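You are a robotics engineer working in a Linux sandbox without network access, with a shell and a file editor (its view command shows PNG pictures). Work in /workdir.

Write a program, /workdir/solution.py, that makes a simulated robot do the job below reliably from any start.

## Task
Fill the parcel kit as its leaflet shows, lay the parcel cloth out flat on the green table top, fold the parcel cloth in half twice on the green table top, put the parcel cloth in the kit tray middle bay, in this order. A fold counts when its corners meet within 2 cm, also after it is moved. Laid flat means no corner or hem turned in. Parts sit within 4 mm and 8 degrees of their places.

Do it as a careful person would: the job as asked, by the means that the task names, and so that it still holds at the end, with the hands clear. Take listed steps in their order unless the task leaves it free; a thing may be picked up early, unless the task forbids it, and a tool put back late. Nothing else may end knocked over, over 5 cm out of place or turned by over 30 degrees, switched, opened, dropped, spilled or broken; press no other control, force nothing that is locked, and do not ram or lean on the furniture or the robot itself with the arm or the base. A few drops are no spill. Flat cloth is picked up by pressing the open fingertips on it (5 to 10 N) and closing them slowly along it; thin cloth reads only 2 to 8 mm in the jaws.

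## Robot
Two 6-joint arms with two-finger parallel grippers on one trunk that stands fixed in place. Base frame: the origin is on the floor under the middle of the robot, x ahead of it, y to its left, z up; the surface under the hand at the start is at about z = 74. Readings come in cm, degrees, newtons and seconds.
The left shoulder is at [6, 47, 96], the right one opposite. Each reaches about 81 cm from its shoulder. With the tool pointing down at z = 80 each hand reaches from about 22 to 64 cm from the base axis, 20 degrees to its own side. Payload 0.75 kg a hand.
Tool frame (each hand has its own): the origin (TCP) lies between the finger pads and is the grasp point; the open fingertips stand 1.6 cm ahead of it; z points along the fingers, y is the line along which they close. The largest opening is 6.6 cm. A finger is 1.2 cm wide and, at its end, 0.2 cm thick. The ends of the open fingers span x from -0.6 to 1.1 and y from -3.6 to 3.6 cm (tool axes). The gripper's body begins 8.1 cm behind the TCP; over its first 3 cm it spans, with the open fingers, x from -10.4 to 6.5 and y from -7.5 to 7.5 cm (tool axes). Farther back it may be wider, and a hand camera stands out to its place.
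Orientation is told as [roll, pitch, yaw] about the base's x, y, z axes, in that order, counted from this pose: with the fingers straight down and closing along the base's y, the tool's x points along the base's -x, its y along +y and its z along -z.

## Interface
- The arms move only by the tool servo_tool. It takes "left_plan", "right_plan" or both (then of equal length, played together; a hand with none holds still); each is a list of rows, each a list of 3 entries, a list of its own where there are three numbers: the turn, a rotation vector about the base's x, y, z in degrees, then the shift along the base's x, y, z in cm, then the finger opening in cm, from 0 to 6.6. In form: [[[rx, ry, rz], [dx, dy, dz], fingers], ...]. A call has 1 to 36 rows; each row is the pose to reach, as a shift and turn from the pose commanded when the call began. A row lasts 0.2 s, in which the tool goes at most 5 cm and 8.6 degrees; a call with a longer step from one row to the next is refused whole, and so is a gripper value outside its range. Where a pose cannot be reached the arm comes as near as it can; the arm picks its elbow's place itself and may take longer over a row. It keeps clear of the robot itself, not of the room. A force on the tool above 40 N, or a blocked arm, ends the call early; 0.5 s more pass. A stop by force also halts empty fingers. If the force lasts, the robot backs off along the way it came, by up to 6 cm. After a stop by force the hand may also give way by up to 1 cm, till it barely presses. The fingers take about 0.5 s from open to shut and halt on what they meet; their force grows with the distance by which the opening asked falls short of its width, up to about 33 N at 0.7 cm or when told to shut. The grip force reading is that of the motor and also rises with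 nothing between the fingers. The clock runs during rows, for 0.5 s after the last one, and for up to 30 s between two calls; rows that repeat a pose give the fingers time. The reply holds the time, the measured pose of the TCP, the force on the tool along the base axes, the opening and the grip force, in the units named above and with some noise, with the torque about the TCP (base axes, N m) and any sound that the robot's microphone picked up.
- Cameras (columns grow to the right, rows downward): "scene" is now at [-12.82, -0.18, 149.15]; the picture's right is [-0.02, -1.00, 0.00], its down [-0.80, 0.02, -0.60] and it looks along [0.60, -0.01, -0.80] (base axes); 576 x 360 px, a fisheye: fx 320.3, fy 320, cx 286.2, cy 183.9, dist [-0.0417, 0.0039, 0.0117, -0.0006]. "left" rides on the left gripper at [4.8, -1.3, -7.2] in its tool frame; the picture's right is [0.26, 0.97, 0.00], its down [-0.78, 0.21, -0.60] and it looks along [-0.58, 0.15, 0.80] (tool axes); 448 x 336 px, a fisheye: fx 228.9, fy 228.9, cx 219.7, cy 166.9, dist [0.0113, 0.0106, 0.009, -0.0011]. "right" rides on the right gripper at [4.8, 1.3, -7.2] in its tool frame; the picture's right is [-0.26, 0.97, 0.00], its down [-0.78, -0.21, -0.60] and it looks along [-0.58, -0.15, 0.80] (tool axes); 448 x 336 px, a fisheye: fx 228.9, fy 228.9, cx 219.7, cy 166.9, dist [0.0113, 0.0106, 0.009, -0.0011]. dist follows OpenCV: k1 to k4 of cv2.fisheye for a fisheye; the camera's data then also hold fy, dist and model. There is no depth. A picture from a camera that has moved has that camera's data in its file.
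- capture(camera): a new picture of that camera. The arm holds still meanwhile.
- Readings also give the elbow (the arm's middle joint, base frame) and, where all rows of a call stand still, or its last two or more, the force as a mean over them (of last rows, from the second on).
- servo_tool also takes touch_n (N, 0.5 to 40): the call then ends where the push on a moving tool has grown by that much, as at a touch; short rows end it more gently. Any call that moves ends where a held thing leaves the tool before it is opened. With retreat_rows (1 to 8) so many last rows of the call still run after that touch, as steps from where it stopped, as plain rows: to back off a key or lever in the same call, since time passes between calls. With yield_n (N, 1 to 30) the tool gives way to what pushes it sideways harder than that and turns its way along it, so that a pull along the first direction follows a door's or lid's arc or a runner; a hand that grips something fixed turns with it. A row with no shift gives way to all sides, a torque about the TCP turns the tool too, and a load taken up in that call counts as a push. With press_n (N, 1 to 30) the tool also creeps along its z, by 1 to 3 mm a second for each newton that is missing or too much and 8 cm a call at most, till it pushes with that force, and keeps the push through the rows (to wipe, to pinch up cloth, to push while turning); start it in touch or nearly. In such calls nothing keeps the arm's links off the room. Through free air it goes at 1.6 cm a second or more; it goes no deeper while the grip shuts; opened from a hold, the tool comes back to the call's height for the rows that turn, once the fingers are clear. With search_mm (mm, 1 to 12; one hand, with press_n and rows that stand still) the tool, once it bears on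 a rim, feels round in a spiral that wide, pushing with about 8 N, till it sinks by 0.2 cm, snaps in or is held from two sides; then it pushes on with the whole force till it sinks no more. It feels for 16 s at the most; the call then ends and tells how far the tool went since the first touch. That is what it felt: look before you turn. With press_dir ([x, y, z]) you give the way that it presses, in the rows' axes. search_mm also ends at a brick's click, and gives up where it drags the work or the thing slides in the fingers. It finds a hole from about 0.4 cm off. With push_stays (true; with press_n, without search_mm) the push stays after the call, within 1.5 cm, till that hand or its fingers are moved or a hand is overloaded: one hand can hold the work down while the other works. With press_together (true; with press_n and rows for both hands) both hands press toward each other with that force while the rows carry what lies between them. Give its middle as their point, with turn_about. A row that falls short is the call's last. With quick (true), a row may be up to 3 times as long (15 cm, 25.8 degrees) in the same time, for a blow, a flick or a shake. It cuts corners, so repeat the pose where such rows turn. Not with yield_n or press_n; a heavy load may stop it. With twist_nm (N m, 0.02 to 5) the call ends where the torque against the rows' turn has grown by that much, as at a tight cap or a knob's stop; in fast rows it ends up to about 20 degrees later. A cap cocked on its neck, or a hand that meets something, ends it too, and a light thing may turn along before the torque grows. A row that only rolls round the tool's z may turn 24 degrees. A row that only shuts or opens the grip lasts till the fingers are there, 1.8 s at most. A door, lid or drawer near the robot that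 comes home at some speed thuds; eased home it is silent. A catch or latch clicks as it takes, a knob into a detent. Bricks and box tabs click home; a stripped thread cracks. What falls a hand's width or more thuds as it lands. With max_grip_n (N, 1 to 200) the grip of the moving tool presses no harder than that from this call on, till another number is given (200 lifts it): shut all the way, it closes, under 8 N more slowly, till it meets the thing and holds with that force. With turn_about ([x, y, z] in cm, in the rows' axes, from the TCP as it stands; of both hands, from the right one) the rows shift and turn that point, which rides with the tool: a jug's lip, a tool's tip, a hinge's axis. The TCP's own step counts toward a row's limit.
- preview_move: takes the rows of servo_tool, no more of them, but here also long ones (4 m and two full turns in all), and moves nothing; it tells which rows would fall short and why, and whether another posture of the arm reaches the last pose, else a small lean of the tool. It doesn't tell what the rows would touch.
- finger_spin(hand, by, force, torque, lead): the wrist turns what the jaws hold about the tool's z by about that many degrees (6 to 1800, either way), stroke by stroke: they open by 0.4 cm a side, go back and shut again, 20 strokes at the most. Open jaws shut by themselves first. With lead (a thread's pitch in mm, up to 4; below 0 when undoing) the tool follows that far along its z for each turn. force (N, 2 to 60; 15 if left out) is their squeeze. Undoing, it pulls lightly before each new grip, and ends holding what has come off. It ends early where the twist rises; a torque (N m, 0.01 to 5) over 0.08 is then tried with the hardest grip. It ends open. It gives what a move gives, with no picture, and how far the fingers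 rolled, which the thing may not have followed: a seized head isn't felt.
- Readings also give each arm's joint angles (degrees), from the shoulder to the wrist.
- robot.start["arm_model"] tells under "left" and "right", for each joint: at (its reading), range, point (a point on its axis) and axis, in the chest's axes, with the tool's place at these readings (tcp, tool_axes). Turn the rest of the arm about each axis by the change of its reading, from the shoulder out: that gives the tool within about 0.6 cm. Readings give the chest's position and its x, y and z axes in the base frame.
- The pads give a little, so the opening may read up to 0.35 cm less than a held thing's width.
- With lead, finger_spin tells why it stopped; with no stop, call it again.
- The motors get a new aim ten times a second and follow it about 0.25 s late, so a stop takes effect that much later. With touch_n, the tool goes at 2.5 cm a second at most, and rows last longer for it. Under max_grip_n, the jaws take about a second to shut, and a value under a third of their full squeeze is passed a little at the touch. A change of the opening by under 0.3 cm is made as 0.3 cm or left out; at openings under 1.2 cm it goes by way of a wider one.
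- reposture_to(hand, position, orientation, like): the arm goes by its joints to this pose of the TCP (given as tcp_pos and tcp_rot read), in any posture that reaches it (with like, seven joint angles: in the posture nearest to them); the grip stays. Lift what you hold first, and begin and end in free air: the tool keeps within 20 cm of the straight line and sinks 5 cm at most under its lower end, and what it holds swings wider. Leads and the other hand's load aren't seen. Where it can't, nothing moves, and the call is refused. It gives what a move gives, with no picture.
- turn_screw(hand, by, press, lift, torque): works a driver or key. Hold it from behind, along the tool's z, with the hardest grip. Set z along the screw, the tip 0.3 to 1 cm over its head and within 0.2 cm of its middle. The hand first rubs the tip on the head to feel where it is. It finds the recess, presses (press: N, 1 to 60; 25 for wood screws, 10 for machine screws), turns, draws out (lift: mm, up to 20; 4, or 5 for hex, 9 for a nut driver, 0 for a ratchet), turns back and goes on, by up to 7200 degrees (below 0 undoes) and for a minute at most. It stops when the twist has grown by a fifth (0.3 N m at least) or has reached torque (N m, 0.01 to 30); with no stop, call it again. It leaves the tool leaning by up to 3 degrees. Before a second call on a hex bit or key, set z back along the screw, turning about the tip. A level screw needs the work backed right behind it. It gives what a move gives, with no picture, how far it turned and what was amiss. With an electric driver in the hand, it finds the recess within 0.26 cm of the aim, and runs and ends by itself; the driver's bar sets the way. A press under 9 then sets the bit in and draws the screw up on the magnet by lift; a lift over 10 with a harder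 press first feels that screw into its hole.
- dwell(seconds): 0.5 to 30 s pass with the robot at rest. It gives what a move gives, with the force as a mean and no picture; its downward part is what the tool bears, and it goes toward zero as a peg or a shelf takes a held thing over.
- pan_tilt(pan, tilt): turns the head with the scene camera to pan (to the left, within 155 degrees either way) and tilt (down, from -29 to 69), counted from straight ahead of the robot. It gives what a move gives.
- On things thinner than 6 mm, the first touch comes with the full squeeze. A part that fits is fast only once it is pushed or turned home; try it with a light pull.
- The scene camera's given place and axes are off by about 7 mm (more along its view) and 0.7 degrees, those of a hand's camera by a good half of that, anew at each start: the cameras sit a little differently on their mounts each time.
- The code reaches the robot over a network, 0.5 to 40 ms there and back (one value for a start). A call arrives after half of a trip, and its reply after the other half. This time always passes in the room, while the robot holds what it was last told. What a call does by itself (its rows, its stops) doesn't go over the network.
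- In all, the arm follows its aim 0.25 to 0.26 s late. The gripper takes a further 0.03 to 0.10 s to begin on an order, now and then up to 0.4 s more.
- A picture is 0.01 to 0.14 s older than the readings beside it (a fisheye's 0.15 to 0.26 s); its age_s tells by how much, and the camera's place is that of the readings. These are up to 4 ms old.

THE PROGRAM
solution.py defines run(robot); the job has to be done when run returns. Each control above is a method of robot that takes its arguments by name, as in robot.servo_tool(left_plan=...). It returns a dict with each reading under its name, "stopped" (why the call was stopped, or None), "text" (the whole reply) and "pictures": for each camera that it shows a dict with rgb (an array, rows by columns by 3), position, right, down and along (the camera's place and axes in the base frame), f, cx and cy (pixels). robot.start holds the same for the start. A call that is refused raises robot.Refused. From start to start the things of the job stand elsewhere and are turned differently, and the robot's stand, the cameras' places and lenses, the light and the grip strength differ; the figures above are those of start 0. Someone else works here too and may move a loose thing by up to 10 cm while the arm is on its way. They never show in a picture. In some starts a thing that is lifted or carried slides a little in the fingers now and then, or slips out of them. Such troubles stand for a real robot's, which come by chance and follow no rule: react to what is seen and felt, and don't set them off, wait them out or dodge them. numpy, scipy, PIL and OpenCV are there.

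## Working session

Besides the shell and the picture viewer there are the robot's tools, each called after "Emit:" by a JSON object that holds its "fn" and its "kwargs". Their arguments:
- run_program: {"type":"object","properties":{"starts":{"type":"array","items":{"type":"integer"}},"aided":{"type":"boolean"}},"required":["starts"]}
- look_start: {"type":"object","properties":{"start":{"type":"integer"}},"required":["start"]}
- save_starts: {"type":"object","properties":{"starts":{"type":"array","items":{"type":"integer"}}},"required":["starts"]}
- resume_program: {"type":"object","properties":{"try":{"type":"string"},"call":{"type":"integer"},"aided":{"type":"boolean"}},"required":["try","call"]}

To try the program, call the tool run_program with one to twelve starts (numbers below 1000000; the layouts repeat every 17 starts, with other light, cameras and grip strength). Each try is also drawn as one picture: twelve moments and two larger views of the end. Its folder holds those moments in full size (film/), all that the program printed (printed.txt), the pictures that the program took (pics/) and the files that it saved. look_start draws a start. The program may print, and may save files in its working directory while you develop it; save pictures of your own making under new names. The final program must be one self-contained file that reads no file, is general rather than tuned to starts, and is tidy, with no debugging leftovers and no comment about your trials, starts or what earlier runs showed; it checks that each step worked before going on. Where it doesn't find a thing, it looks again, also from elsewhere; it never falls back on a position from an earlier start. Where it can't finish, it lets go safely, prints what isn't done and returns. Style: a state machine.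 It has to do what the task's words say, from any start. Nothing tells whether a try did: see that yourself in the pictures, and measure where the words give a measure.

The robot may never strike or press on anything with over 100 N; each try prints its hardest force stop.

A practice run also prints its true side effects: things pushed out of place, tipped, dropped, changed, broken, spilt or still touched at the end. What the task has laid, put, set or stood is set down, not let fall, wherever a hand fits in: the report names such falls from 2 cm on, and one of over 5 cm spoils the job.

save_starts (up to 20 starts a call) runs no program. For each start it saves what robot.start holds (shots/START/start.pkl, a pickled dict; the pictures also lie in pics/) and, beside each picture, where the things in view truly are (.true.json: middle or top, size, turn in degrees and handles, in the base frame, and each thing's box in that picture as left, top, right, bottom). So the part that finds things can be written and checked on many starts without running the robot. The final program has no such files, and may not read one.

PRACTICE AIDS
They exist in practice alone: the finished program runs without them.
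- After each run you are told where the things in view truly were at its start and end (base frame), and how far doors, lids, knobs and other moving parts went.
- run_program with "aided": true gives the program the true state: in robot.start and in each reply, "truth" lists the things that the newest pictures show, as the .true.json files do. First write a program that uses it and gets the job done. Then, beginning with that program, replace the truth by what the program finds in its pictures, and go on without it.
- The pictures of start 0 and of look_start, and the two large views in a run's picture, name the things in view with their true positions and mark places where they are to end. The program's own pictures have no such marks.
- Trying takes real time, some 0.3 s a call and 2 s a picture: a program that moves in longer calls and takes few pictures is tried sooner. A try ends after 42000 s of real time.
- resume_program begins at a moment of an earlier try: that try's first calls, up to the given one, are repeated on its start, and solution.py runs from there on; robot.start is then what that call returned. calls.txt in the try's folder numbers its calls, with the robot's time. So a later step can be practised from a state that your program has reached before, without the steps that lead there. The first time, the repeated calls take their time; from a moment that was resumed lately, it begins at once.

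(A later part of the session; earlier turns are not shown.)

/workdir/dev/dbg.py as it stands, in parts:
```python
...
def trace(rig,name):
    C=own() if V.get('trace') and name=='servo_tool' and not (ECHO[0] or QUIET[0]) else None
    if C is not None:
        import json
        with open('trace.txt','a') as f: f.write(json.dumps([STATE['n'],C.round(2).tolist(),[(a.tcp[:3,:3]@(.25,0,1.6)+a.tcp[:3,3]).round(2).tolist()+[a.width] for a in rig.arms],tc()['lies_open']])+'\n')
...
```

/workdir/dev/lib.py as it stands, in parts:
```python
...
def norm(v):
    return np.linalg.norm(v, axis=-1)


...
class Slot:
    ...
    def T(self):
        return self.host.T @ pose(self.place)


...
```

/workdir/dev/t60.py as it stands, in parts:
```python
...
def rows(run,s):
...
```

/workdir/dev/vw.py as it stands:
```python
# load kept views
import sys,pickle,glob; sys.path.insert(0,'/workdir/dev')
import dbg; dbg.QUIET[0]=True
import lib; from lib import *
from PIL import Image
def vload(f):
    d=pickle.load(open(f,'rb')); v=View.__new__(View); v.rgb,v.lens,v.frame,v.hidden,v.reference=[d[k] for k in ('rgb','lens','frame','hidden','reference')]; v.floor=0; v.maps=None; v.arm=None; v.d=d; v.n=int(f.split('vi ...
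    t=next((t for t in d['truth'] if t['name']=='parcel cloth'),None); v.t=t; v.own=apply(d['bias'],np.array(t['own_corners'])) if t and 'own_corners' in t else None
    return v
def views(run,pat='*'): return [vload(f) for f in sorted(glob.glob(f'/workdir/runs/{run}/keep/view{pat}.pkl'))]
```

```bash
cd /workdir/dev; cat t73.py; python3 t73.py 031 "145 148 162 151" | cut -c1-210; cat ../src/e_outline.py
```

```text
# flat history: t73.py RUN "starts"
import sys,re,numpy as np
num=lambda t:[float(x) for x in re.findall(r'-?\d+\.\d*',t)]
for s in sys.argv[2].split():
    out=[]; ch=None
    for l in open(f'/workdir/runs/{sys.argv[1]}_start{s}/log.txt'):
        if 'chamfers' in l: ch=num(l.split('chamfers')[1].split(']')[0])
        elif 'XP verdict 0 ' in l:
            v=l.split('verdict 0 ')[1]; f=v.split(' |')[0]; e=np.reshape(num(v.split('worst')[1].split(' z ')[0])[1:],(4,2)); rem=re.findall(r'[a-z ]+',v.split('open')[1].split('(')[1]); last=v.strip()[-6:-1].strip()
            f={'PAT':'PAT','None':'OK','a corner is turned in':'corner','a side is not straight':'side'}.get(f,'size')
            out.append('@%s %s %s ch%.1f %s'%(l[1:].split()[0],last[:1] if last[-1]!='l' else 'p',f,max(ch),'/'.join('%.1f'%x for x in np.hypot(*e.T))))
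    print('==',s,' | '.join(out[2:]))
== 145 @352 p size ch8.7 1.4/15.7/0.7/2.1 | @366 p size ch2.7 0.1/2.5/4.9/2.4 | @380 p size ch2.3 0.6/4.8/0.7/1.0 | @393 p size ch2.7 0.5/2.6/4.3/2.2 | @404 l size ch2.5 1.6/4.4/1.1/0.6 | @434 o corner ch3.3 0.
== 148 @350 p size ch10.5 6.2/10.9/2.6/4.4 | @364 p size ch3.0 4.8/2.8/3.7/3.1 | @378 p size ch1.7 0.4/3.9/0.6/0.7 | @392 p corner ch1.6 0.9/2.3/0.7/0.4 | @404 l corner ch1.8 0.9/2.4/0.7/0.4 | @430 o size ch1.9
== 162 @339 p size ch9.1 1.8/15.2/0.9/2.5 | @353 p size ch3.5 1.7/6.1/1.4/0.4 | @366 p size ch2.2 0.3/3.0/0.7/2.3 | @380 p size ch2.2 0.3/3.0/0.7/2.3 | @410 p corner ch1.6 0.4/3.0/0.1/0.4 | @425 p corner ch1.6 
== 151 @421 p size ch5.6 5.3/5.0/0.9/17.8 | @435 p size ch6.0 3.4/1.1/2.7/12.6 | @449 p size ch5.2 0.2/0.2/0.3/12.9 | @463 p size ch5.5 1.3/0.4/1.0/10.2 | @474 l size ch5.2 1.3/0.3/1.1/9.7 | @501 o corner ch4.8
# ---------------------------------------------------------------- seeing the cloth

LONG, SHORT = 41.5, 29.1


class Corner:
    """A tip of the cloth's outline, the heading into the cloth there, and how like a free corner it is."""

    def __init__(self, point, inward, score, index):
        self.point, self.inward, self.score, self.index = on_table(point), inward, score, index


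class Outline:
    """What some views show of the cloth on the table, or of its part about a spot."""

    STEP = 0.2

    def __init__(self, views, front, spot=None, right=-48):
        low, high = ((0, right), (front + 60, 40)) if spot is None else (spot[:2] - 10, spot[:2] + 10)
        chart = self.chart = Chart((max(low[0], front + 0.3), low[1]), high, self.STEP)
        total, weights = 0, 1e-6
        for view in views:
            values, seen = chart.draw(view, view.covered(), TABLE + 0.15)
            weight = seen * (view.lens[0] / norm(on_table(chart.xy) - view.eye)) ** 2 * (4 - 3 * values)
            total, weights = total + weight * values, weights + weight
        self.values, self.seen = np.float32(total / weights), np.uint8(weights > 1e-3)
        if low[0] < front + 0.3 and len(self.values) > 8:
            self.values[:7] = np.minimum(self.values[:7], cv2.dilate(self.values[7:8], np.ones((1, 9))))
        self.mask = largest(cv2.morphologyEx(np.uint8(self.values > 0.5), cv2.MORPH_OPEN, np.ones((3, 3))), 3)
        self.area = self.mask.sum() * self.STEP ** 2
        if self.area < (25 if spot is None else 5):
            raise Retry("the cloth is not in view")
        cells = cv2.findContours(np.uint8(self.mask), cv2.RETR_EXTERNAL, cv2.CHAIN_APPROX_NONE)[0][0][:, 0, ::-1]
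        rim = chart.place(np.vstack([cells, cells[:1]]))
        arcs = np.r_[0, np.cumsum(norm(np.diff(rim, axis=0)))]
        rim = np.stack([np.interp(np.arange(0, arcs[-1], self.STEP), arcs, column) for column in rim.T], -1)
        self.rim = sum(np.roll(rim, k, 0) for k in (-1, 0, 1)) / 3
        self.sure = self.at(cv2.erode(self.seen, np.ones((5, 5)), borderValue=0), self.rim) > 0
        self.middle = on_table(chart.xy[self.mask].mean(0))

    def at(self, image, points):
        return sample(image, self.chart.cell(points)[..., ::-1])

    def corners(self):
        """The tips of the outline, the likeliest corners first."""
        rim, count = self.rim, len(self.rim)
        sides, bows, straights, gaps = [], [], [], []
        for sense in (1, -1):
            arcs = rim[(np.arange(count)[:, None] + sense * np.arange(4, 50)) % count]
            side = unit(arcs[:, 12:17].mean(1) - arcs[:, :3].mean(1))
            across = side[:, ::-1] * (1, -1)
            offsets = np.abs(((arcs - arcs[:, :3].mean(1)[:, None]) * across[:, None]).sum(-1))
            sides.append(side)
            bows.append(offsets[:, :18].max(1))
            straights.append(np.cumprod(offsets < 0.3 + 0.015 * np.arange(46), 1).mean(1))
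            gaps.append(((rim - arcs[:, :3].mean(1)) * across).sum(-1))
        angles = np.degrees(np.arccos(np.clip((sides[0] * sides[1]).sum(-1), -1, 1)))
        inward = unit(sides[0] + sides[1])
        scores = (np.exp(-0.5 * ((angles - 88) / 16) ** 2) / (1 + (np.hypot(*bows) / 0.45) ** 2)
                  / (1 + (np.hypot(*gaps) / 0.35) ** 2) * (0.3 + 0.7 * np.sqrt(straights[0] * straights[1])))
        scores = np.maximum(scores * (0.12 + 0.88 * self.sure), 0.04 * (1 - angles / 160))
        scores *= self.at(np.uint8(self.mask), rim + 1.5 * inward) > 0
        corners = []
        while scores.max() > 0.005:
            k = scores.argmax()
            corners.append(Corner(rim[k] - 0.15 * inward[k], heading(inward[k]), scores[k], k))
            scores[norm(rim - rim[k]) < 3] = 0
        return corners

    def frame(self):
        """The four places along the rim, anticlockwise from the start of a long hem, that best suit the cloth's corners.

        Gives what speaks against them, their indices and their scores as corners.
        """
        scores = np.zeros(len(self.rim))
        for corner in self.corners():
            scores[corner.index] = corner.score
        indices = np.flatnonzero((scores > 0) | (np.arange(len(scores)) % 15 == 0))
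        arcs = (indices - indices[:, None]) % len(self.rim) * self.STEP
        chords = norm(self.rim[indices] - self.rim[indices, None])
        long, short = (np.maximum(arcs - hem - over, 0) / 1.5 + np.maximum(hem - 2.5 - arcs, 0) / pleats
                       + 2 * np.maximum(chords - hem - 1.5, 0) - 0.8 * np.log(scores[indices] + 0.03)
                       for hem, over, pleats in ((LONG, 2, 4), (SHORT, 0.5, 12)))
        halves = np.where((0 < arcs[..., None]) & (arcs[..., None] < arcs[:, None]), long[..., None] + short, np.inf)
        costs = halves.min(1) + halves.min(1).T
        a, c = np.unravel_index(costs.argmin(), costs.shape)
        four = indices[[a, halves[a, :, c].argmin(), c, halves[c, :, a].argmin()]]
        return costs.min(), four, scores[four]

    def foothold(self, index, inset):
        """The point nearest to a place on the rim that lies so far inside the outline."""
        depths = cv2.distanceTransform(np.pad(np.uint8(self.mask), 1), cv2.DIST_L2, 5)[1:-1, 1:-1] * self.STEP
        points = self.chart.xy[depths >= min(inset + self.STEP / 2, depths.max())]
        return on_table(points[norm(points - self.rim[index % len(self.rim)]).argmin()])

    def border(self, a, b, shares, reach):
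        """How far the border lies to the right of the line from a to b, at these shares of it; nan where unseen."""
        steps = np.linspace(-reach, reach, 81)
        points = (a + shares[:, None] * (b - a))[:, None] + steps[:, None] * np.cross(unit(b - a), Z)
        values = self.at(self.values, points)
        inside = np.minimum.accumulate(np.maximum.accumulate(values[:, ::-1], 1)[:, ::-1], 1)
        known = (self.at(self.seen, points) > 0).all(1) & (inside[:, 0] > 0.9) & (inside[:, -1] < 0.1)
        return np.where(known, reach * (2 * inside.mean(1) - 1), np.nan)

    def between(self, a, b):
        """The share of the rim that lies between two points on it, the shorter way round."""
        share = abs(norm(self.rim - a[:2]).argmin() - norm(self.rim - b[:2]).argmin()) / len(self.rim)
        return min(share, 1 - share)

    def quad(self):
        """The corners, anticlockwise, at which the outline's four straight sides meet."""
        corners = on_table(cv2.boxPoints(cv2.minAreaRect(np.float32(self.rim))))
        corners = corners[np.argsort(heading(corners - corners.mean(0)))]
        shares = np.linspace(0.12, 0.88, 30)
        for reach in (2.0, 0.8):
            lines = []
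            for a, b in zip(corners, np.roll(corners, -1, 0)):
                ends = straight(shares, self.border(a, b, shares, reach))
                a, b = np.array([a, b]) + np.nan_to_num(ends)[:, None] * np.cross(unit(b - a), Z)
                lines.append(np.cross([*a[:2], 1], [*b[:2], 1]))
            meets = np.cross(np.roll(lines, 1, 0), lines)
            corners = on_table(meets[:, :2] / meets[:, 2:])
        return corners

    def chamfers(self, quad):
        """How much is missing of each of these corners, along its diagonal."""
        return ((on_table(self.rim)[:, None] - quad) * bisectors(quad)).sum(-1).min(0)

    def fault(self, size, over, under, bow, chamfer=np.inf):
        """What keeps the outline from being a rectangle of this size, within these margins; None if nothing."""
        quad, rim = self.quad(), self.rim[self.sure]
        sides, chamfers = norm(np.roll(quad, -1, 0) - quad), self.chamfers(quad)
        misses = sides - np.tile(sorted(size, reverse=bool(sides[0] > sides[1])), 2)
        depths = np.array([cv2.pointPolygonTest(np.float32(quad[:, :2]), point, True) for point in rim.tolist()])
        clear = (norm(rim[:, None] - quad[:, :2]) > np.clip(2 * chamfers, 4, 12)).all(1)
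        log('shape', sides, 'area', self.area / np.prod(size), 'depths', depths.min(initial=0), depths[clear].max(initial=0), 'chamfers', chamfers, 'sure', self.sure.mean())  # DBG
        if not -under <= misses.min() <= misses.max() <= over:
            return f"it measures {sides[::2].mean():.1f} by {sides[1::2].mean():.1f} cm"
        if max(-depths.min(initial=0), depths[clear].max(initial=0)) > bow:
            return "a side is not straight"
        return "a corner is turned in" if chamfers.max() > chamfer else None


def bisectors(quad):
    """The directions that lead inward from its corners."""
    return unit(unit(np.roll(quad, 1, 0) - quad) + unit(np.roll(quad, -1, 0) - quad))


def straight(shares, values):
    """The values at shares 0 and 1 of a straight line through the known values, outliers left aside."""
    known = np.isfinite(values)
    if known.sum() < 4:
        return np.full(2, np.nan)
    factors, values = np.stack([1 - shares, shares], -1)[known], values[known]
    ends = np.full(2, np.median(values))
    for scale in (0.6, 0.3, 0.2, 0.2):
        weights = 1 / (1 + ((values - factors @ ends) / scale) ** 2)
        ends = np.linalg.solve(factors.T * weights @ factors + 0.02 * np.array([[1, -1], [-1, 1]]), factors.T @ (weights * values))
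    return ends
```

```bash
cd /workdir/dev; python3 t73.py 031 "145 148 162 151" | tr '|' '\n' | awk '{printf "%s |", $0; if (NR%3==0) print ""}' | cut -c1-200; echo; for s in 145 148 162 151; do echo $s; grep -E "STATE|gone|did " ../runs/031_start$s/log.txt | awk '/STATE/{printf "%s %s%s, ", $1, $4, ($5=="CHECKPOINT"?"":$5)}' | sed 's/inspect//g; s/\[[0-9]* , //g' | cut -c1-900; echo; done
```

```text
== 145 @352 p size ch8.7 1.4/15.7/0.7/2.1  | @366 p size ch2.7 0.1/2.5/4.9/2.4  | @380 p size ch2.3 0.6/4.8/0.7/1.0  |
 @393 p size ch2.7 0.5/2.6/4.3/2.2  | @404 l size ch2.5 1.6/4.4/1.1/0.6  | @434 o corner ch3.3 0.2/3.6/0.9/4.0  |
 @476 w corner ch1.1 0.4/0.6/0.5/0.5  | @495 w corner ch1.5 0.4/0.8/0.4/0.2  | @508 p corner ch1.1 0.6/0.3/2.1/0.3  |
 @521 p corner ch0.9 0.4/1.4/0.4/0.2  | @534 w corner ch1.2 0.4/1.5/0.5/0.4  | @563 o corner ch5.9 1.6/2.0/0.6/12.4  |
 @600 w corner ch2.3 0.5/2.6/0.1/0.4  | @637 w size ch2.1 0.2/2.5/0.2/0.3  | @656 p corner ch1.2 2.9/1.4/1.2/0.1  |
 @669 p OK ch0.8 0.2/3.3/0.4/0.5 |== 148 @350 p size ch10.5 6.2/10.9/2.6/4.4  | @364 p size ch3.0 4.8/2.8/3.7/3.1  |
 @378 p size ch1.7 0.4/3.9/0.6/0.7  | @392 p corner ch1.6 0.9/2.3/0.7/0.4  | @404 l corner ch1.8 0.9/2.4/0.7/0.4  |
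 @430 o size ch1.9 25.1/24.4/26.5/26.3  | @462 w size ch1.6 24.8/24.4/26.6/26.4  | @476 p size ch1.5 22.3/26.7/24.2/28.7  |
 @490 p size ch1.3 26.3/23.0/28.2/25.0  | @504 p size ch1.4 23.4/27.7/24.0/28.4  | @518 p size ch1.4 26.4/24.5/27.5/25.7  |
 @543 p size ch2.9 8.4/1.6/0.5/1.1  | @557 p size ch1.8 6.4/3.2/0.7/2.7  | @571 p size ch1.5 2.0/1.0/0.8/0.2  |
 @584 w size ch0.7 2.1/0.8/0.8/0.1  | @598 p OK ch0.8 0.3/2.1/0.4/0.1 |== 162 @339 p size ch9.1 1.8/15.2/0.9/2.5  |
 @353 p size ch3.5 1.7/6.1/1.4/0.4  | @366 p size ch2.2 0.3/3.0/0.7/2.3  | @380 p size ch2.2 0.3/3.0/0.7/2.3  |
 @410 p corner ch1.6 0.4/3.0/0.1/0.4  | @425 p corner ch1.6 0.4/3.0/0.1/0.4  | @438 p size ch1.5 0.6/3.9/0.9/1.1  |
 @452 p size ch1.5 0.6/3.9/0.9/1.1  | @466 p corner ch1.4 0.5/2.9/0.9/2.2  | @477 l corner ch1.2 0.5/2.8/0.9/2.1  |
 @503 o size ch2.8 23.6/24.2/24.6/26.1  | @538 w size ch1.5 3.6/9.5/3.9/0.7  | @552 p size ch1.6 7.5/3.8/4.2/0.2  |
 @566 p size ch2.0 24.4/24.2/27.1/26.9  | @580 p size ch1.6 9.7/0.6/2.3/2.6  | @594 p size ch1.1 9.7/0.6/2.3/2.6  |
 @608 p size ch1.2 5.5/4.7/6.5/1.2 |== 151 @421 p size ch5.6 5.3/5.0/0.9/17.8  | @435 p size ch6.0 3.4/1.1/2.7/12.6  |
 @449 p size ch5.2 0.2/0.2/0.3/12.9  | @463 p size ch5.5 1.3/0.4/1.0/10.2  | @474 l size ch5.2 1.3/0.3/1.1/9.7  |
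 @501 o corner ch4.8 1.4/1.1/0.5/9.6  | @527 w corner ch5.2 0.7/4.6/5.8/5.1  | @559 w corner ch5.2 0.7/4.4/5.6/5.0  |
 @579 p side ch5.6 1.3/0.8/0.7/12.3  | @593 p size ch4.1 0.4/5.8/6.4/6.2  | @623 w corner ch4.5 1.0/1.1/0.3/9.1  |
 @647 o side ch1.7 0.1/2.3/0.5/0.4  | @684 w OK ch0.6 0.3/0.3/0.3/0.2 |

145
[0 wake, [3 calibrate, [35 survey, [35 take, [41 passon, [51 seat, [66 take, [74 passon, [84 seat, [99 take, [105 seat, [115 take, [122 setdown, [128 take, [135 seat, [149 take, [155 seat, [166 take, [172 seat, [183 take, [189 seat, [203 take, [210 seat, [221 take, [228 setdown, [235 take, [242 seat, [253 take, [259 recover, [265 take, [271 setdown, [278 take, [285 seat, [297 take, [303 seat, [315 take, [322 drawout, [338 pull, [352 pull, [366 pull, [380 pull, [393 pat, [404 turnover, [434 wipe, [476 wipe, [495 pull, [508 pull, [521 wipe, [534 turnover, [563 wipe, [600 wipe, [637 pull, [656 pull, [669 fold, [687 foldover, 

148
[0 wake, [3 calibrate, [35 survey, [35 take, [41 passon, [51 seat, [69 take, [76 passon, [86 seat, [102 take, [108 seat, [122 take, [129 setdown, [135 take, [142 seat, [156 take, [162 seat, [176 take, [182 seat, [196 take, [202 seat, [216 take, [222 seat, [233 take, [239 setdown, [245 take, [251 seat, [263 take, [269 setdown, [275 take, [281 seat, [295 take, [301 seat, [313 take, [320 drawout, [336 pull, [350 pull, [364 pull, [378 pull, [392 pat, [404 turnover, [430 wipe, [452 regain, [462 pull, [476 pull, [490 pull, [504 pull, [518 spread, [543 pull, [557 pull, [571 wipe, [584 pull, [598 fold, [617 foldover, 

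162
[0 wake, [3 calibrate, [35 survey, [35 take, [41 passon, [51 seat, [66 take, [74 passon, [84 seat, [100 take, [106 seat, [116 take, [123 setdown, [129 take, [136 seat, [150 take, [156 seat, [170 take, [176 seat, [186 take, [192 seat, [202 take, [209 seat, [221 take, [228 setdown, [235 take, [242 seat, [253 take, [260 setdown, [267 take, [274 seat, [285 take, [291 seat, [302 take, [309 drawout, [325 pull, [339 pull, [353 pull, [366 pull, [369 regain, [380 spread, [410 pull, [413 regain, [425 pull, [438 pull, [441 regain, [452 pull, [466 pat, [477 turnover, [503 wipe, [528 regain, [538 pull, [552 pull, [566 pull, [580 pull, [583 regain, [594 pull, [608 spread, 

151
[0 wake, [3 calibrate, [36 survey, [36 take, [42 passon, [52 seat, [67 take, [74 passon, [84 seat, [101 take, [107 recover, [113 take, [121 seat, [123 recover, [126 setdown, [132 take, [138 seat, [149 take, [156 setdown, [162 take, [169 seat, [183 take, [189 seat, [199 take, [205 seat, [219 take, [225 seat, [239 take, [245 seat, [256 take, [262 setdown, [268 take, [274 seat, [284 take, [299 setdown, [305 take, [320 setdown, [326 take, [341 setdown, [347 take, [353 seat, [367 take, [373 seat, [384 take, [391 drawout, [407 pull, [421 pull, [435 pull, [449 pull, [463 pat, [474 turnover, [501 wipe, [517 regain, [527 wipe, [543 regain, [559 pull, [579 pull, [593 wipe, [623 turnover, [647 wipe, [684 fold, 
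```

```bash
cd /workdir/dev; cat > t83.py <<'E'
# montage of top views: t83.py RUN start from to [cols]
import sys,glob,cv2,numpy as np
fs=[f for f in sorted(glob.glob(f'/workdir/runs/{sys.argv[1]}_start{sys.argv[2]}/dbg/*_top.jpg')) if int(sys.argv[3])<=int(f.split('/')[-1][:4])<=int(sys.argv[4])]
cols=int(sys.argv[5]) if len(sys.argv)>5 else 4; ims=[]
for f in fs:
    im=cv2.imread(f)[30:360]; cv2.putText(im,f.split('/')[-1][:4],(5,15),0,.5,(255,255,255),1); ims.append(im)
while len(ims)%cols: ims.append(ims[0]*0)
cv2.imwrite(sys.argv[6] if len(sys.argv)>6 else '/workdir/dev/pics/a.png',np.vstack([np.hstack(ims[k:k+cols]) for k in range(0,len(ims),cols)]))
E
python3 t83.py 031 145 390 670 4 pics/a.png; python3 t83.py 031 148 390 600 4 pics/b.png
```

```text
(no output)
```

View /workdir/dev/pics/a.png

```text
The path /workdir/dev/pics/a.png does not exist. Please provide a valid path.
```

View /workdir/dev/pics/b.png

```text
The path /workdir/dev/pics/b.png does not exist. Please provide a valid path.
```

```bash
cd /workdir; ls pics | head -3; cd dev; python3 t83.py 031 145 390 670 4 ../pics/a.png; python3 t83.py 031 148 390 600 4 ../pics/b.png; ls -la ../pics/a.png ../pics/b.png
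```

```text
a.png
b.png
c.png
-rw-r--r-- 1 agent agent 1692504 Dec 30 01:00 ../pics/a.png
-rw-r--r-- 1 agent agent 1746372 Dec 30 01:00 ../pics/b.png
```

View /workdir/pics/a.png

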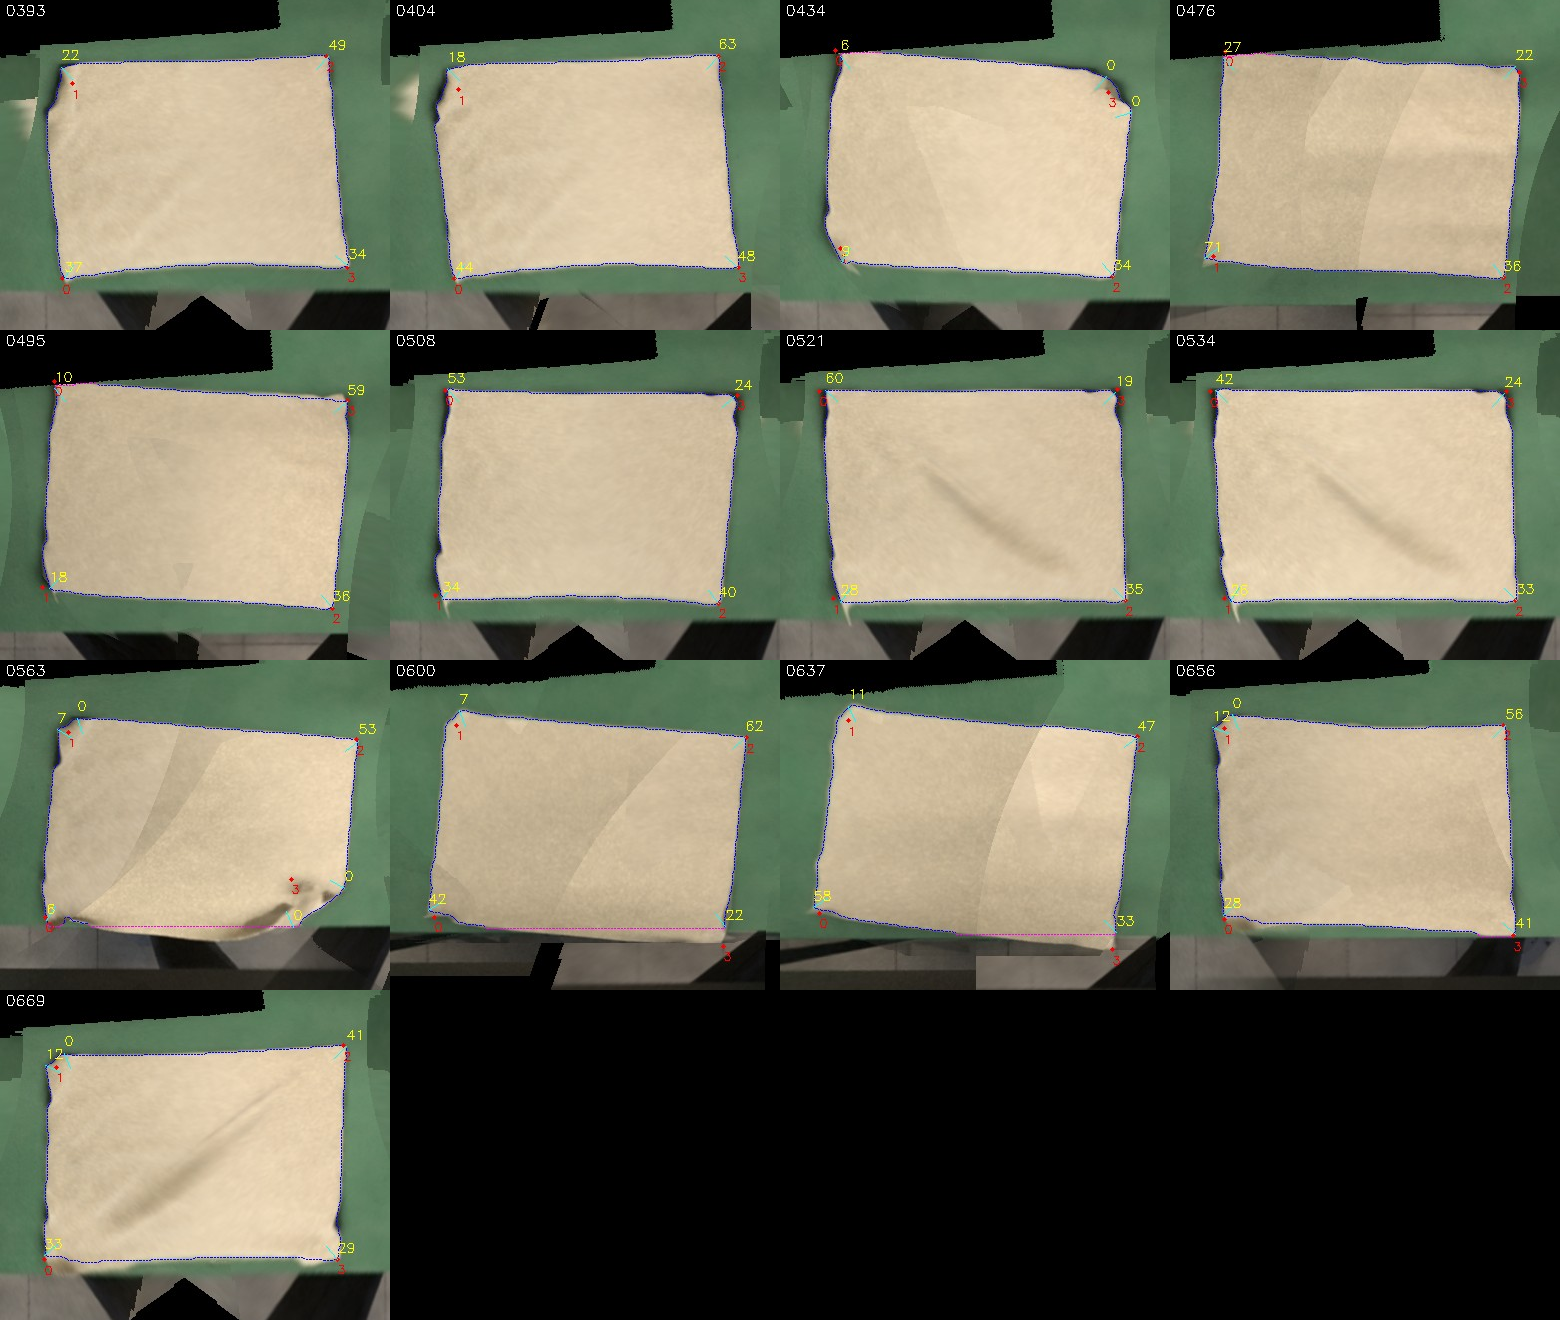

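View /workdir/pics/b.png

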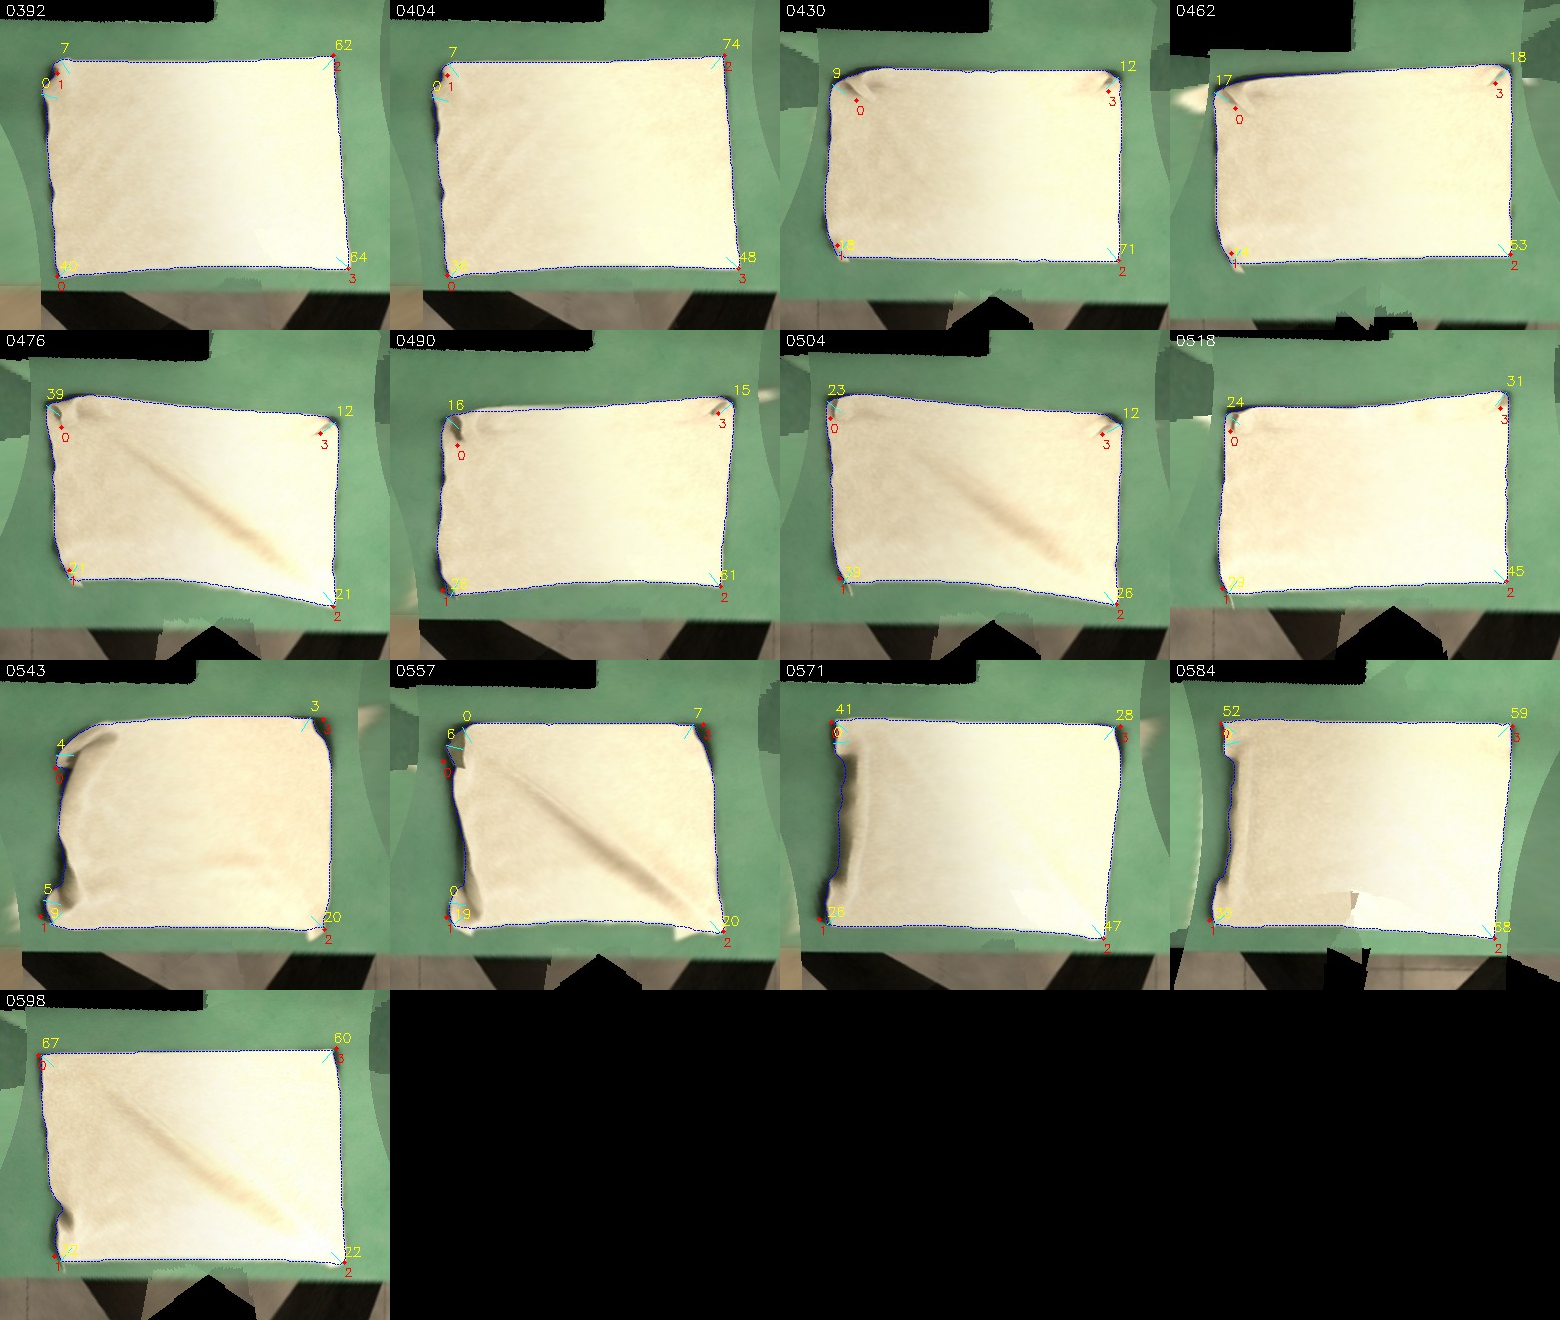

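```bash
cd /workdir/dev; python3 t60.py 031 "165 136 141 139 138" taken,folded,wiped,slid,s-before,s-taken,s-landed,s-opened,b-jogged,stowed | grep -v "lift" | cut -c1-170
```

```text
== 165
   433 taken        c1-c0 [ 0.6 -0.3 -0.1] c2-c3 [ 0.4  0.5 -0.2]
   441 folded       2.6/3.2 c0 [0.  0.  0.3] c1 [ 0.6 -0.3  0.1] c2 [ 1.2 -2.3  2.1] c3 [ 0.7 -0.6  2.1]
   452 wiped        1.0/1.6 c0 [0.  0.  0.2] c1 [ 0.6 -0.3  0.1] c2 [ 1.  -0.3  1.4] c3 [0.7 0.5 1.2]
   470 slid         1.0/1.6 c0 [0.  0.  0.2] c1 [-0.3 -0.6  0.1] c2 [-0.3 -1.   1.4] c3 [ 0.5 -0.7  1.2]
   476 s-before     1.0/1.6 c0 [0.  0.  0.2] c1 [-0.3 -0.6  0.1] c2 [-0.3 -1.   1.4] c3 [ 0.5 -0.7  1.2]
   486 s-taken      1.0/1.6 c0 [0.  0.  0.2] c1 [-0.3 -0.5  0.1] c2 [-0.4 -0.9  1.4] c3 [ 0.4 -0.6  1.2]
   496 s-landed     1.3/1.7 c0 [0.  0.  0.6] c1 [ 0.7 -0.6  0.7] c2 [-0.5 -1.   1.9] c3 [ 0.5 -0.7  1.7]
   498 s-opened     1.2/1.8 c0 [0.  0.  0.6] c1 [ 0.7 -0.6  0.7] c2 [-0.4 -1.   2. ] c3 [ 0.5 -0.7  1.7]
   508 b-jogged     0.9/1.5 c0 [0.  0.  0.7] c1 [ 0.2 -0.6  0.6] c2 [ 0.  -0.9  1.9] c3 [ 0.3 -0.8  1.9]
   510 stowed       0.9/1.5 c0 [0.  0.  0.7] c1 [ 0.2 -0.6  0.6] c2 [ 0.  -0.9  1.9] c3 [ 0.3 -0.8  1.9]
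== 136
   523 taken        c1-c0 [ 0.9  0.  -0.2] c2-c3 [ 0.4  0.8 -0.2]
   531 folded       1.6/2.2 c0 [0.  0.  0.3] c1 [0.9 0.  0.1] c2 [ 0.9 -1.1  2. ] c3 [0.2 0.3 1.4]
   542 wiped        1.1/1.5 c0 [0.  0.  0.2] c1 [ 0.9 -0.1  0.1] c2 [ 0.7 -0.4  1.5] c3 [0.1 0.5 1. ]
   561 slid         1.0/1.5 c0 [0.  0.  0.2] c1 [-0.1 -0.8  0.1] c2 [-0.4 -0.6  1.5] c3 [ 0.5 -0.1  1. ]
   568 s-before     1.0/1.5 c0 [0.  0.  0.2] c1 [-0.1 -0.8  0.1] c2 [-0.4 -0.6  1.5] c3 [ 0.5 -0.1  1. ]
   579 s-taken      1.1/1.6 c0 [0.  0.  0.3] c1 [-0.1 -0.9  0.1] c2 [-0.7 -0.5  1.5] c3 [ 0.4 -0.2  1.1]
   589 s-landed     1.3/1.8 c0 [0.  0.  0.7] c1 [ 0.  -0.6  0.5] c2 [-1.2 -0.1  1.8] c3 [ 0.  -0.2  1.5]
   591 s-opened     1.3/1.8 c0 [0.  0.  0.7] c1 [ 0.  -0.6  0.5] c2 [-1.2 -0.1  1.8] c3 [ 0.  -0.2  1.5]
   601 b-jogged     1.5/3.0 c0 [0.  0.  0.7] c1 [ 0.  -0.7  0.5] c2 [-1.  -0.1  3.2] c3 [ 0.3 -0.8  3.5]
   603 stowed       1.5/3.0 c0 [0.  0.  0.7] c1 [ 0.  -0.7  0.5] c2 [-1.  -0.1  3.2] c3 [ 0.3 -0.8  3.5]
== 141
   465 taken        c1-c0 [1.  0.4 0.1] c2-c3 [ 0.7  0.1 -1.2]
   473 folded       3.1/3.1 c0 [0.  0.  0.1] c1 [0.9 0.5 0.1] c2 [ 1.1 -0.8  1.6] c3 [0.8 2.3 1.2]
   485 wiped        2.4/2.6 c0 [0.  0.  0.1] c1 [1.2 0.5 0.1] c2 [0.8 0.1 1. ] c3 [0.8 2.3 1.1]
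   504 slid         2.5/2.7 c0 [0.  0.  0.1] c1 [ 0.5 -1.2  0.1] c2 [ 0.1 -0.8  1. ] c3 [ 2.3 -0.9  1.2]
   513 s-before     2.5/2.7 c0 [0.  0.  0.1] c1 [ 0.5 -1.2  0.1] c2 [ 0.1 -0.8  1. ] c3 [ 2.3 -0.9  1.2]
   525 s-taken      2.4/2.7 c0 [0.  0.  0.1] c1 [ 0.5 -1.2  0.1] c2 [ 0.  -0.8  1. ] c3 [ 2.2 -0.9  1.3]
   535 s-landed     3.3/3.3 c0 [0.  0.  0.5] c1 [ 1.3 -1.6  0.5] c2 [-0.6  0.5  1. ] c3 [ 2.4 -0.8  1.3]
   537 s-opened     3.3/3.3 c0 [0.  0.  0.5] c1 [ 1.3 -1.6  0.5] c2 [-0.6  0.5  1. ] c3 [ 2.4 -0.8  1.3]
   548 b-jogged     2.1/2.5 c0 [0.  0.  0.5] c1 [ 0.6 -1.6  0.5] c2 [0.  0.4 1.9] c3 [ 0.6 -1.1  2.6]
   550 stowed       2.1/2.5 c0 [0.  0.  0.5] c1 [ 0.6 -1.6  0.5] c2 [0.  0.4 1.9] c3 [ 0.6 -1.1  2.6]
== 139
   441 taken        c1-c0 [ 0.6  0.4 -0.5] c2-c3 [ 1.1  0.4 -0.4]
   449 folded       2.5/2.6 c0 [0.  0.  0.2] c1 [0.6 0.4 0.1] c2 [1.8 0.6 1.5] c3 [0.9 2.3 1.1]
   461 wiped        2.7/2.7 c0 [0.  0.  0.3] c1 [0.5 0.4 0.1] c2 [1.1 1.  0.8] c3 [0.9 2.5 0.9]
   480 slid         2.6/2.6 c0 [0.  0.  0.3] c1 [ 0.3 -0.6  0.1] c2 [ 0.7 -1.2  0.7] c3 [ 2.2 -1.3  0.9]
   489 s-before     2.6/2.6 c0 [0.  0.  0.3] c1 [ 0.3 -0.6  0.1] c2 [ 0.7 -1.2  0.7] c3 [ 2.2 -1.3  0.9]
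   499 s-taken      2.6/2.7 c0 [0.  0.  0.3] c1 [ 0.4 -0.6  0.1] c2 [ 0.7 -1.   0.8] c3 [ 2.4 -1.1  0.8]
   509 s-landed     2.8/2.8 c0 [0.  0.  0.7] c1 [ 0.9 -0.5  0.5] c2 [ 0.5 -0.3  1. ] c3 [ 2.6 -0.9  1.3]
   511 s-opened     2.8/2.8 c0 [0.  0.  0.7] c1 [ 0.9 -0.6  0.5] c2 [ 0.5 -0.4  1. ] c3 [ 2.6 -0.9  1.2]
   521 b-jogged     1.5/2.3 c0 [0.  0.  0.6] c1 [ 0.6 -0.6  0.5] c2 [ 0.4 -0.8  2.7] c3 [ 0.6 -1.4  2.3]
   523 stowed       1.5/2.3 c0 [0.  0.  0.6] c1 [ 0.6 -0.6  0.5] c2 [ 0.4 -0.8  2.7] c3 [ 0.6 -1.4  2.3]
== 138
   410 taken        c1-c0 [0.8 0.5 0. ] c2-c3 [ 0.3  0.5 -0.6]
   418 folded       1.9/2.9 c0 [0.  0.  0.1] c1 [0.8 0.4 0.1] c2 [ 1.1 -0.3  2.8] c3 [0.8 1.6 1.3]
   429 wiped        2.6/2.9 c0 [0.  0.  0.1] c1 [0.7 0.5 0.1] c2 [0.8 1.1 1.4] c3 [0.9 2.4 1.4]
   448 slid         2.5/2.7 c0 [0.  0.  0.1] c1 [ 0.4 -0.8  0.1] c2 [ 1.2 -0.7  1.1] c3 [ 2.3 -0.9  1.3]
   457 s-before     2.5/2.7 c0 [0.  0.  0.1] c1 [ 0.4 -0.8  0.1] c2 [ 1.2 -0.7  1.1] c3 [ 2.3 -0.9  1.3]
   467 s-taken      2.5/2.8 c0 [0.  0.  0.1] c1 [ 0.4 -0.7  0.1] c2 [ 1.2 -0.6  1.1] c3 [ 2.3 -1.   1.3]
   477 s-landed     2.3/2.6 c0 [0.  0.  0.6] c1 [ 0.3 -0.5  0.5] c2 [0.2 0.  1.9] c3 [ 2.2 -0.7  1.7]
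   479 s-opened     2.4/2.6 c0 [0.  0.  0.6] c1 [ 0.3 -0.5  0.5] c2 [0.3 0.  1.9] c3 [ 2.3 -0.7  1.7]
   489 b-jogged     0.5/4.1 c0 [0.  0.  0.9] c1 [-0.1 -0.5  0.5] c2 [ 0.  -0.5  4.6] c3 [ 0.1 -0.5  1.9]
   491 stowed       0.5/4.1 c0 [0.  0.  0.9] c1 [-0.1 -0.5  0.5] c2 [ 0.  -0.5  4.6] c3 [ 0.1 -0.5  1.9]
```

```bash
cd /workdir/dev; cat > t84.py <<'E'
# stepwise jog
import sys,json,numpy as np
from t60 import rows
np.set_printoptions(suppress=True,linewidth=220,precision=1,floatmode='fixed',sign=' ')
for s in sys.argv[2].split():
    R=rows(sys.argv[1],s); T={json.loads(l)[0]:json.loads(l) for l in open(f'/workdir/runs/{sys.argv[1]}_start{s}/trace.txt')}
    a=[r for r in R if r[0]=='s-opened'][-1][1]; b=[r for r in R if r[0]=='b-jogged'][-1][1]; out=[]
    for n in range(a,b+1):
        if n in T:
            C=np.array(T[n][1]); D=C[:,None]-C; out.append('%.1f/%.1f(x%.1f z%s)'%(np.linalg.norm(D[...,:2],axis=-1).max(),np.linalg.norm(D,axis=-1).max(),C[:,0].max(),''.join('%d'%min(9,round(2*(z-74.4))) for z in C[:,2])))
    print(s,*[o for k,o in enumerate(out) if k==0 or o!=out[k-1]])
E
python3 t84.py 031 "147 165 146 141 136 137 138 139"
```

```text
147 3.1/3.2(x43.9 z1042) 3.2/3.3(x44.2 z1042) 3.1/3.2(x44.8 z1032) 2.8/3.0(x45.3 z0033) 2.2/2.8(x45.3 z0034) 1.7/2.6(x45.3 z0144) 1.7/2.6(x45.3 z0134)
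165 1.2/1.8(x48.5 z0133) 1.4/2.0(x48.5 z1133) 1.2/1.8(x48.8 z1133) 1.2/1.8(x49.6 z1133) 1.2/1.8(x50.4 z1133) 1.1/1.6(x51.0 z1033) 1.0/1.8(x51.1 z1043) 0.9/1.5(x51.1 z1033)
146 4.3/4.4(x45.2 z1042) 4.4/4.6(x45.6 z0042) 4.0/4.0(x46.0 z0043) 3.5/3.6(x46.0 z0144) 2.8/3.2(x46.0 z1144) 2.4/3.0(x46.1 z1044)
141 3.3/3.3(x44.9 z0012) 3.4/3.4(x44.9 z0012) 3.3/3.3(x44.9 z0012) 3.1/3.1(x45.5 z0012) 3.0/3.0(x46.2 z0012) 2.7/2.8(x46.3 z0013) 2.4/2.5(x46.4 z0014) 2.1/2.6(x46.4 z0034) 2.1/2.5(x46.4 z0034)
136 1.3/1.8(x43.2 z1032) 1.3/1.9(x43.2 z1032) 1.3/1.9(x43.9 z1032) 1.2/1.8(x44.7 z1032) 1.3/1.9(x45.4 z1032) 0.9/1.6(x45.7 z0033) 1.6/3.0(x46.0 z1066) 1.5/3.0(x46.0 z1066)
137 2.8/2.9(x51.3 z1112) 2.9/3.0(x51.3 z1122) 2.9/3.0(x51.8 z1122) 2.6/2.7(x52.3 z1113) 2.1/2.5(x52.3 z1114) 1.7/2.3(x52.3 z1114) 1.6/2.0(x52.3 z1144) 1.6/2.1(x52.3 z1134)
138 2.4/2.6(x47.0 z0033) 2.4/2.6(x46.8 z0033) 2.3/2.6(x47.1 z0033) 1.5/2.2(x47.1 z0034) 0.8/2.5(x47.1 z0053) 0.5/3.1(x47.1 z1063) 0.9/4.3(x47.1 z1093) 0.5/4.1(x47.1 z1083)
139 2.9/2.9(x44.8 z1012) 2.9/2.9(x44.7 z1022) 2.9/3.0(x45.2 z1022) 2.9/2.9(x45.9 z1022) 2.2/2.5(x45.9 z0023) 1.7/2.3(x45.9 z0044) 1.5/2.9(x45.9 z1064) 1.5/2.3(x45.9 z0054)
```

```bash
cd /workdir/dev; cat t70.py; python3 t73.py 031 "147 165 146 141 136 137 138 139" | cut -c1-330; grep -h "gone" ../runs/031_start*/log.txt | awk '{print int($4/3)*3}' | sort -n | uniq -c | tr '\n' ';'; grep gone ../runs/031_start162/log.txt | tr '\n' ' '
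```

```text
# close-ups of one true corner in the left camera's looks: t70.py RUN corner "start:n,n ..." 
from vw import *
run,k=sys.argv[1],int(sys.argv[2]); tiles=[]
for item in sys.argv[3].split():
    s,ns=item.split(':'); V=views(f'{run}_start{s}')
    for n in map(int,ns.split(',')):
        vs=[v for v in V if n-7<=v.n<=n and v.own is not None]; c=vs[-1].own[k]
        v=min((v for v in vs if v.sees(c[None])[0]),key=lambda v:norm(v.eye-c))
        g=np.linspace(6,-6,200); P=np.stack(np.meshgrid(g+c[0],g+c[1],[74.15],indexing='ij'),-1)[:,:,0]; u=v.pixel(P).astype(np.float32)
        im=cv2.remap(v.rgb,u[...,0],u[...,1],cv2.INTER_CUBIC); im=np.uint8(np.clip((im-60.)*1.4,0,255)); cv2.circle(im,(100,100),2,(255,0,0),-1); cv2.putText(im,f'{s} {n} z{c[2]-74:.1f}',(2,14),0,.5,(255,255,0),1); tiles.append(im)
tiles+=[0*tiles[0]]*(-len(tiles)%6)
Image.fromarray(np.vstack([np.hstack(tiles[i:i+6]) for i in range(0,len(tiles),6)])).save('/workdir/pics/a.png')
== 147 @351 p size ch11.0 1.3/17.2/0.9/2.0 | @370 p size ch3.4 1.4/8.4/1.1/0.4 | @383 p size ch0.5 0.6/0.8/0.5/2.9 | @396 p OK ch0.4 0.2/0.6/0.1/0.4
== 165 @343 p size ch10.2 0.5/15.4/0.4/0.8 | @357 p size ch2.2 0.4/3.8/2.8/0.9 | @371 p corner ch1.6 0.4/3.7/0.6/0.4 | @385 p size ch0.5 1.9/0.3/0.4/0.5 | @399 p OK ch0.5 0.0/0.5/0.6/0.6
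== 146 @347 p size ch14.1 2.2/18.1/1.2/3.3 | @360 p size ch2.2 0.1/2.4/5.1/2.3 | @373 p size ch0.3 0.3/0.3/0.3/3.0 | @386 p OK ch0.2 0.6/0.6/0.4/0.4
== 141 @396 p size ch2.3 1.8/2.1/0.3/5.4 | @416 p size ch0.8 0.1/0.5/0.2/0.4 | @433 p OK ch0.6 0.1/0.5/0.2/0.4
== 136 @428 p size ch8.4 1.3/14.3/0.1/1.4 | @448 p size ch4.3 0.2/3.0/5.1/3.0 | @462 p size ch0.4 0.6/0.5/0.4/1.9 | @476 p side ch0.5 0.1/0.6/0.1/0.4 | @489 p OK ch0.3 0.2/0.1/0.8/0.1
== 137 @354 p size ch11.4 0.2/14.5/0.4/0.4 | @368 p size ch2.5 0.9/6.8/0.8/0.1 | @382 p size ch0.6 0.6/0.6/0.4/2.6 | @396 p OK ch0.5 0.1/0.9/0.2/0.1
== 138 @361 p size ch6.8 0.1/10.4/0.2/0.2 | @375 p OK ch0.3 0.1/0.4/0.1/0.4
== 139 @364 p size ch10.4 1.0/13.1/0.9/1.8 | @378 p size ch2.6 1.8/4.1/1.7/0.4 | @392 p size ch0.7 0.1/0.7/0.5/0.9 | @406 p OK ch0.4 0.2/0.6/0.1/0.4
    133 0;      8 3;      3 6;      2 9;      2 12;      2 18;      1 21;      2 27;      1 45;      1 63;      1 66;[313 644] gone 0.76 [328 675] gone 0.00 [342 703] gone 11.00 [356 732] gone 0.00 [369 759] gone 29.28 [383 786] gone 0.00 [413 854] gone 22.76 [428 886] gone 0.00 [441 911] gone 28.28 [455 940] gone 0.00 [468 965] gone 0.00 [480 997] gone 0.00 [505 1065] gone 0.00 [519 1096] gone 8.60 [528 1116] gone 20.92 [541 1143] gone 0.00 [555 1172] gone 13.40 [569 1200] gone 0.00 [583 1229] gone 19.56 [597 1258] gone 0.00 
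```

```bash
cd /workdir/dev; python3 t70.py 031 1 "145:322,338,352,366,380,393 162:309,325,339,353,366,410 148:320,336,350,364,378,392 165:313,329,343,357,371,385 147:321,337,351,370,383,396" 2>&1 | tail -3; cat vw.py | head -20
```

```text
# load kept views
import sys,pickle,glob; sys.path.insert(0,'/workdir/dev')
import dbg; dbg.QUIET[0]=True
import lib; from lib import *
from PIL import Image
def vload(f):
    d=pickle.load(open(f,'rb')); v=View.__new__(View); v.rgb,v.lens,v.frame,v.hidden,v.reference=[d[k] for k in ('rgb','lens','frame','hidden','reference')]; v.floor=0; v.maps=None; v.arm=None; v.d=d; v.n=int(f.split('view')[-1][:4]); v.name=f.split('/')[-1][9:-4]
    t=next((t for t in d['truth'] if t['name']=='parcel cloth'),None); v.t=t; v.own=apply(d['bias'],np.array(t['own_corners'])) if t and 'own_corners' in t else None
    return v
def views(run,pat='*'): return [vload(f) for f in sorted(glob.glob(f'/workdir/runs/{run}/keep/view{pat}.pkl'))]
```

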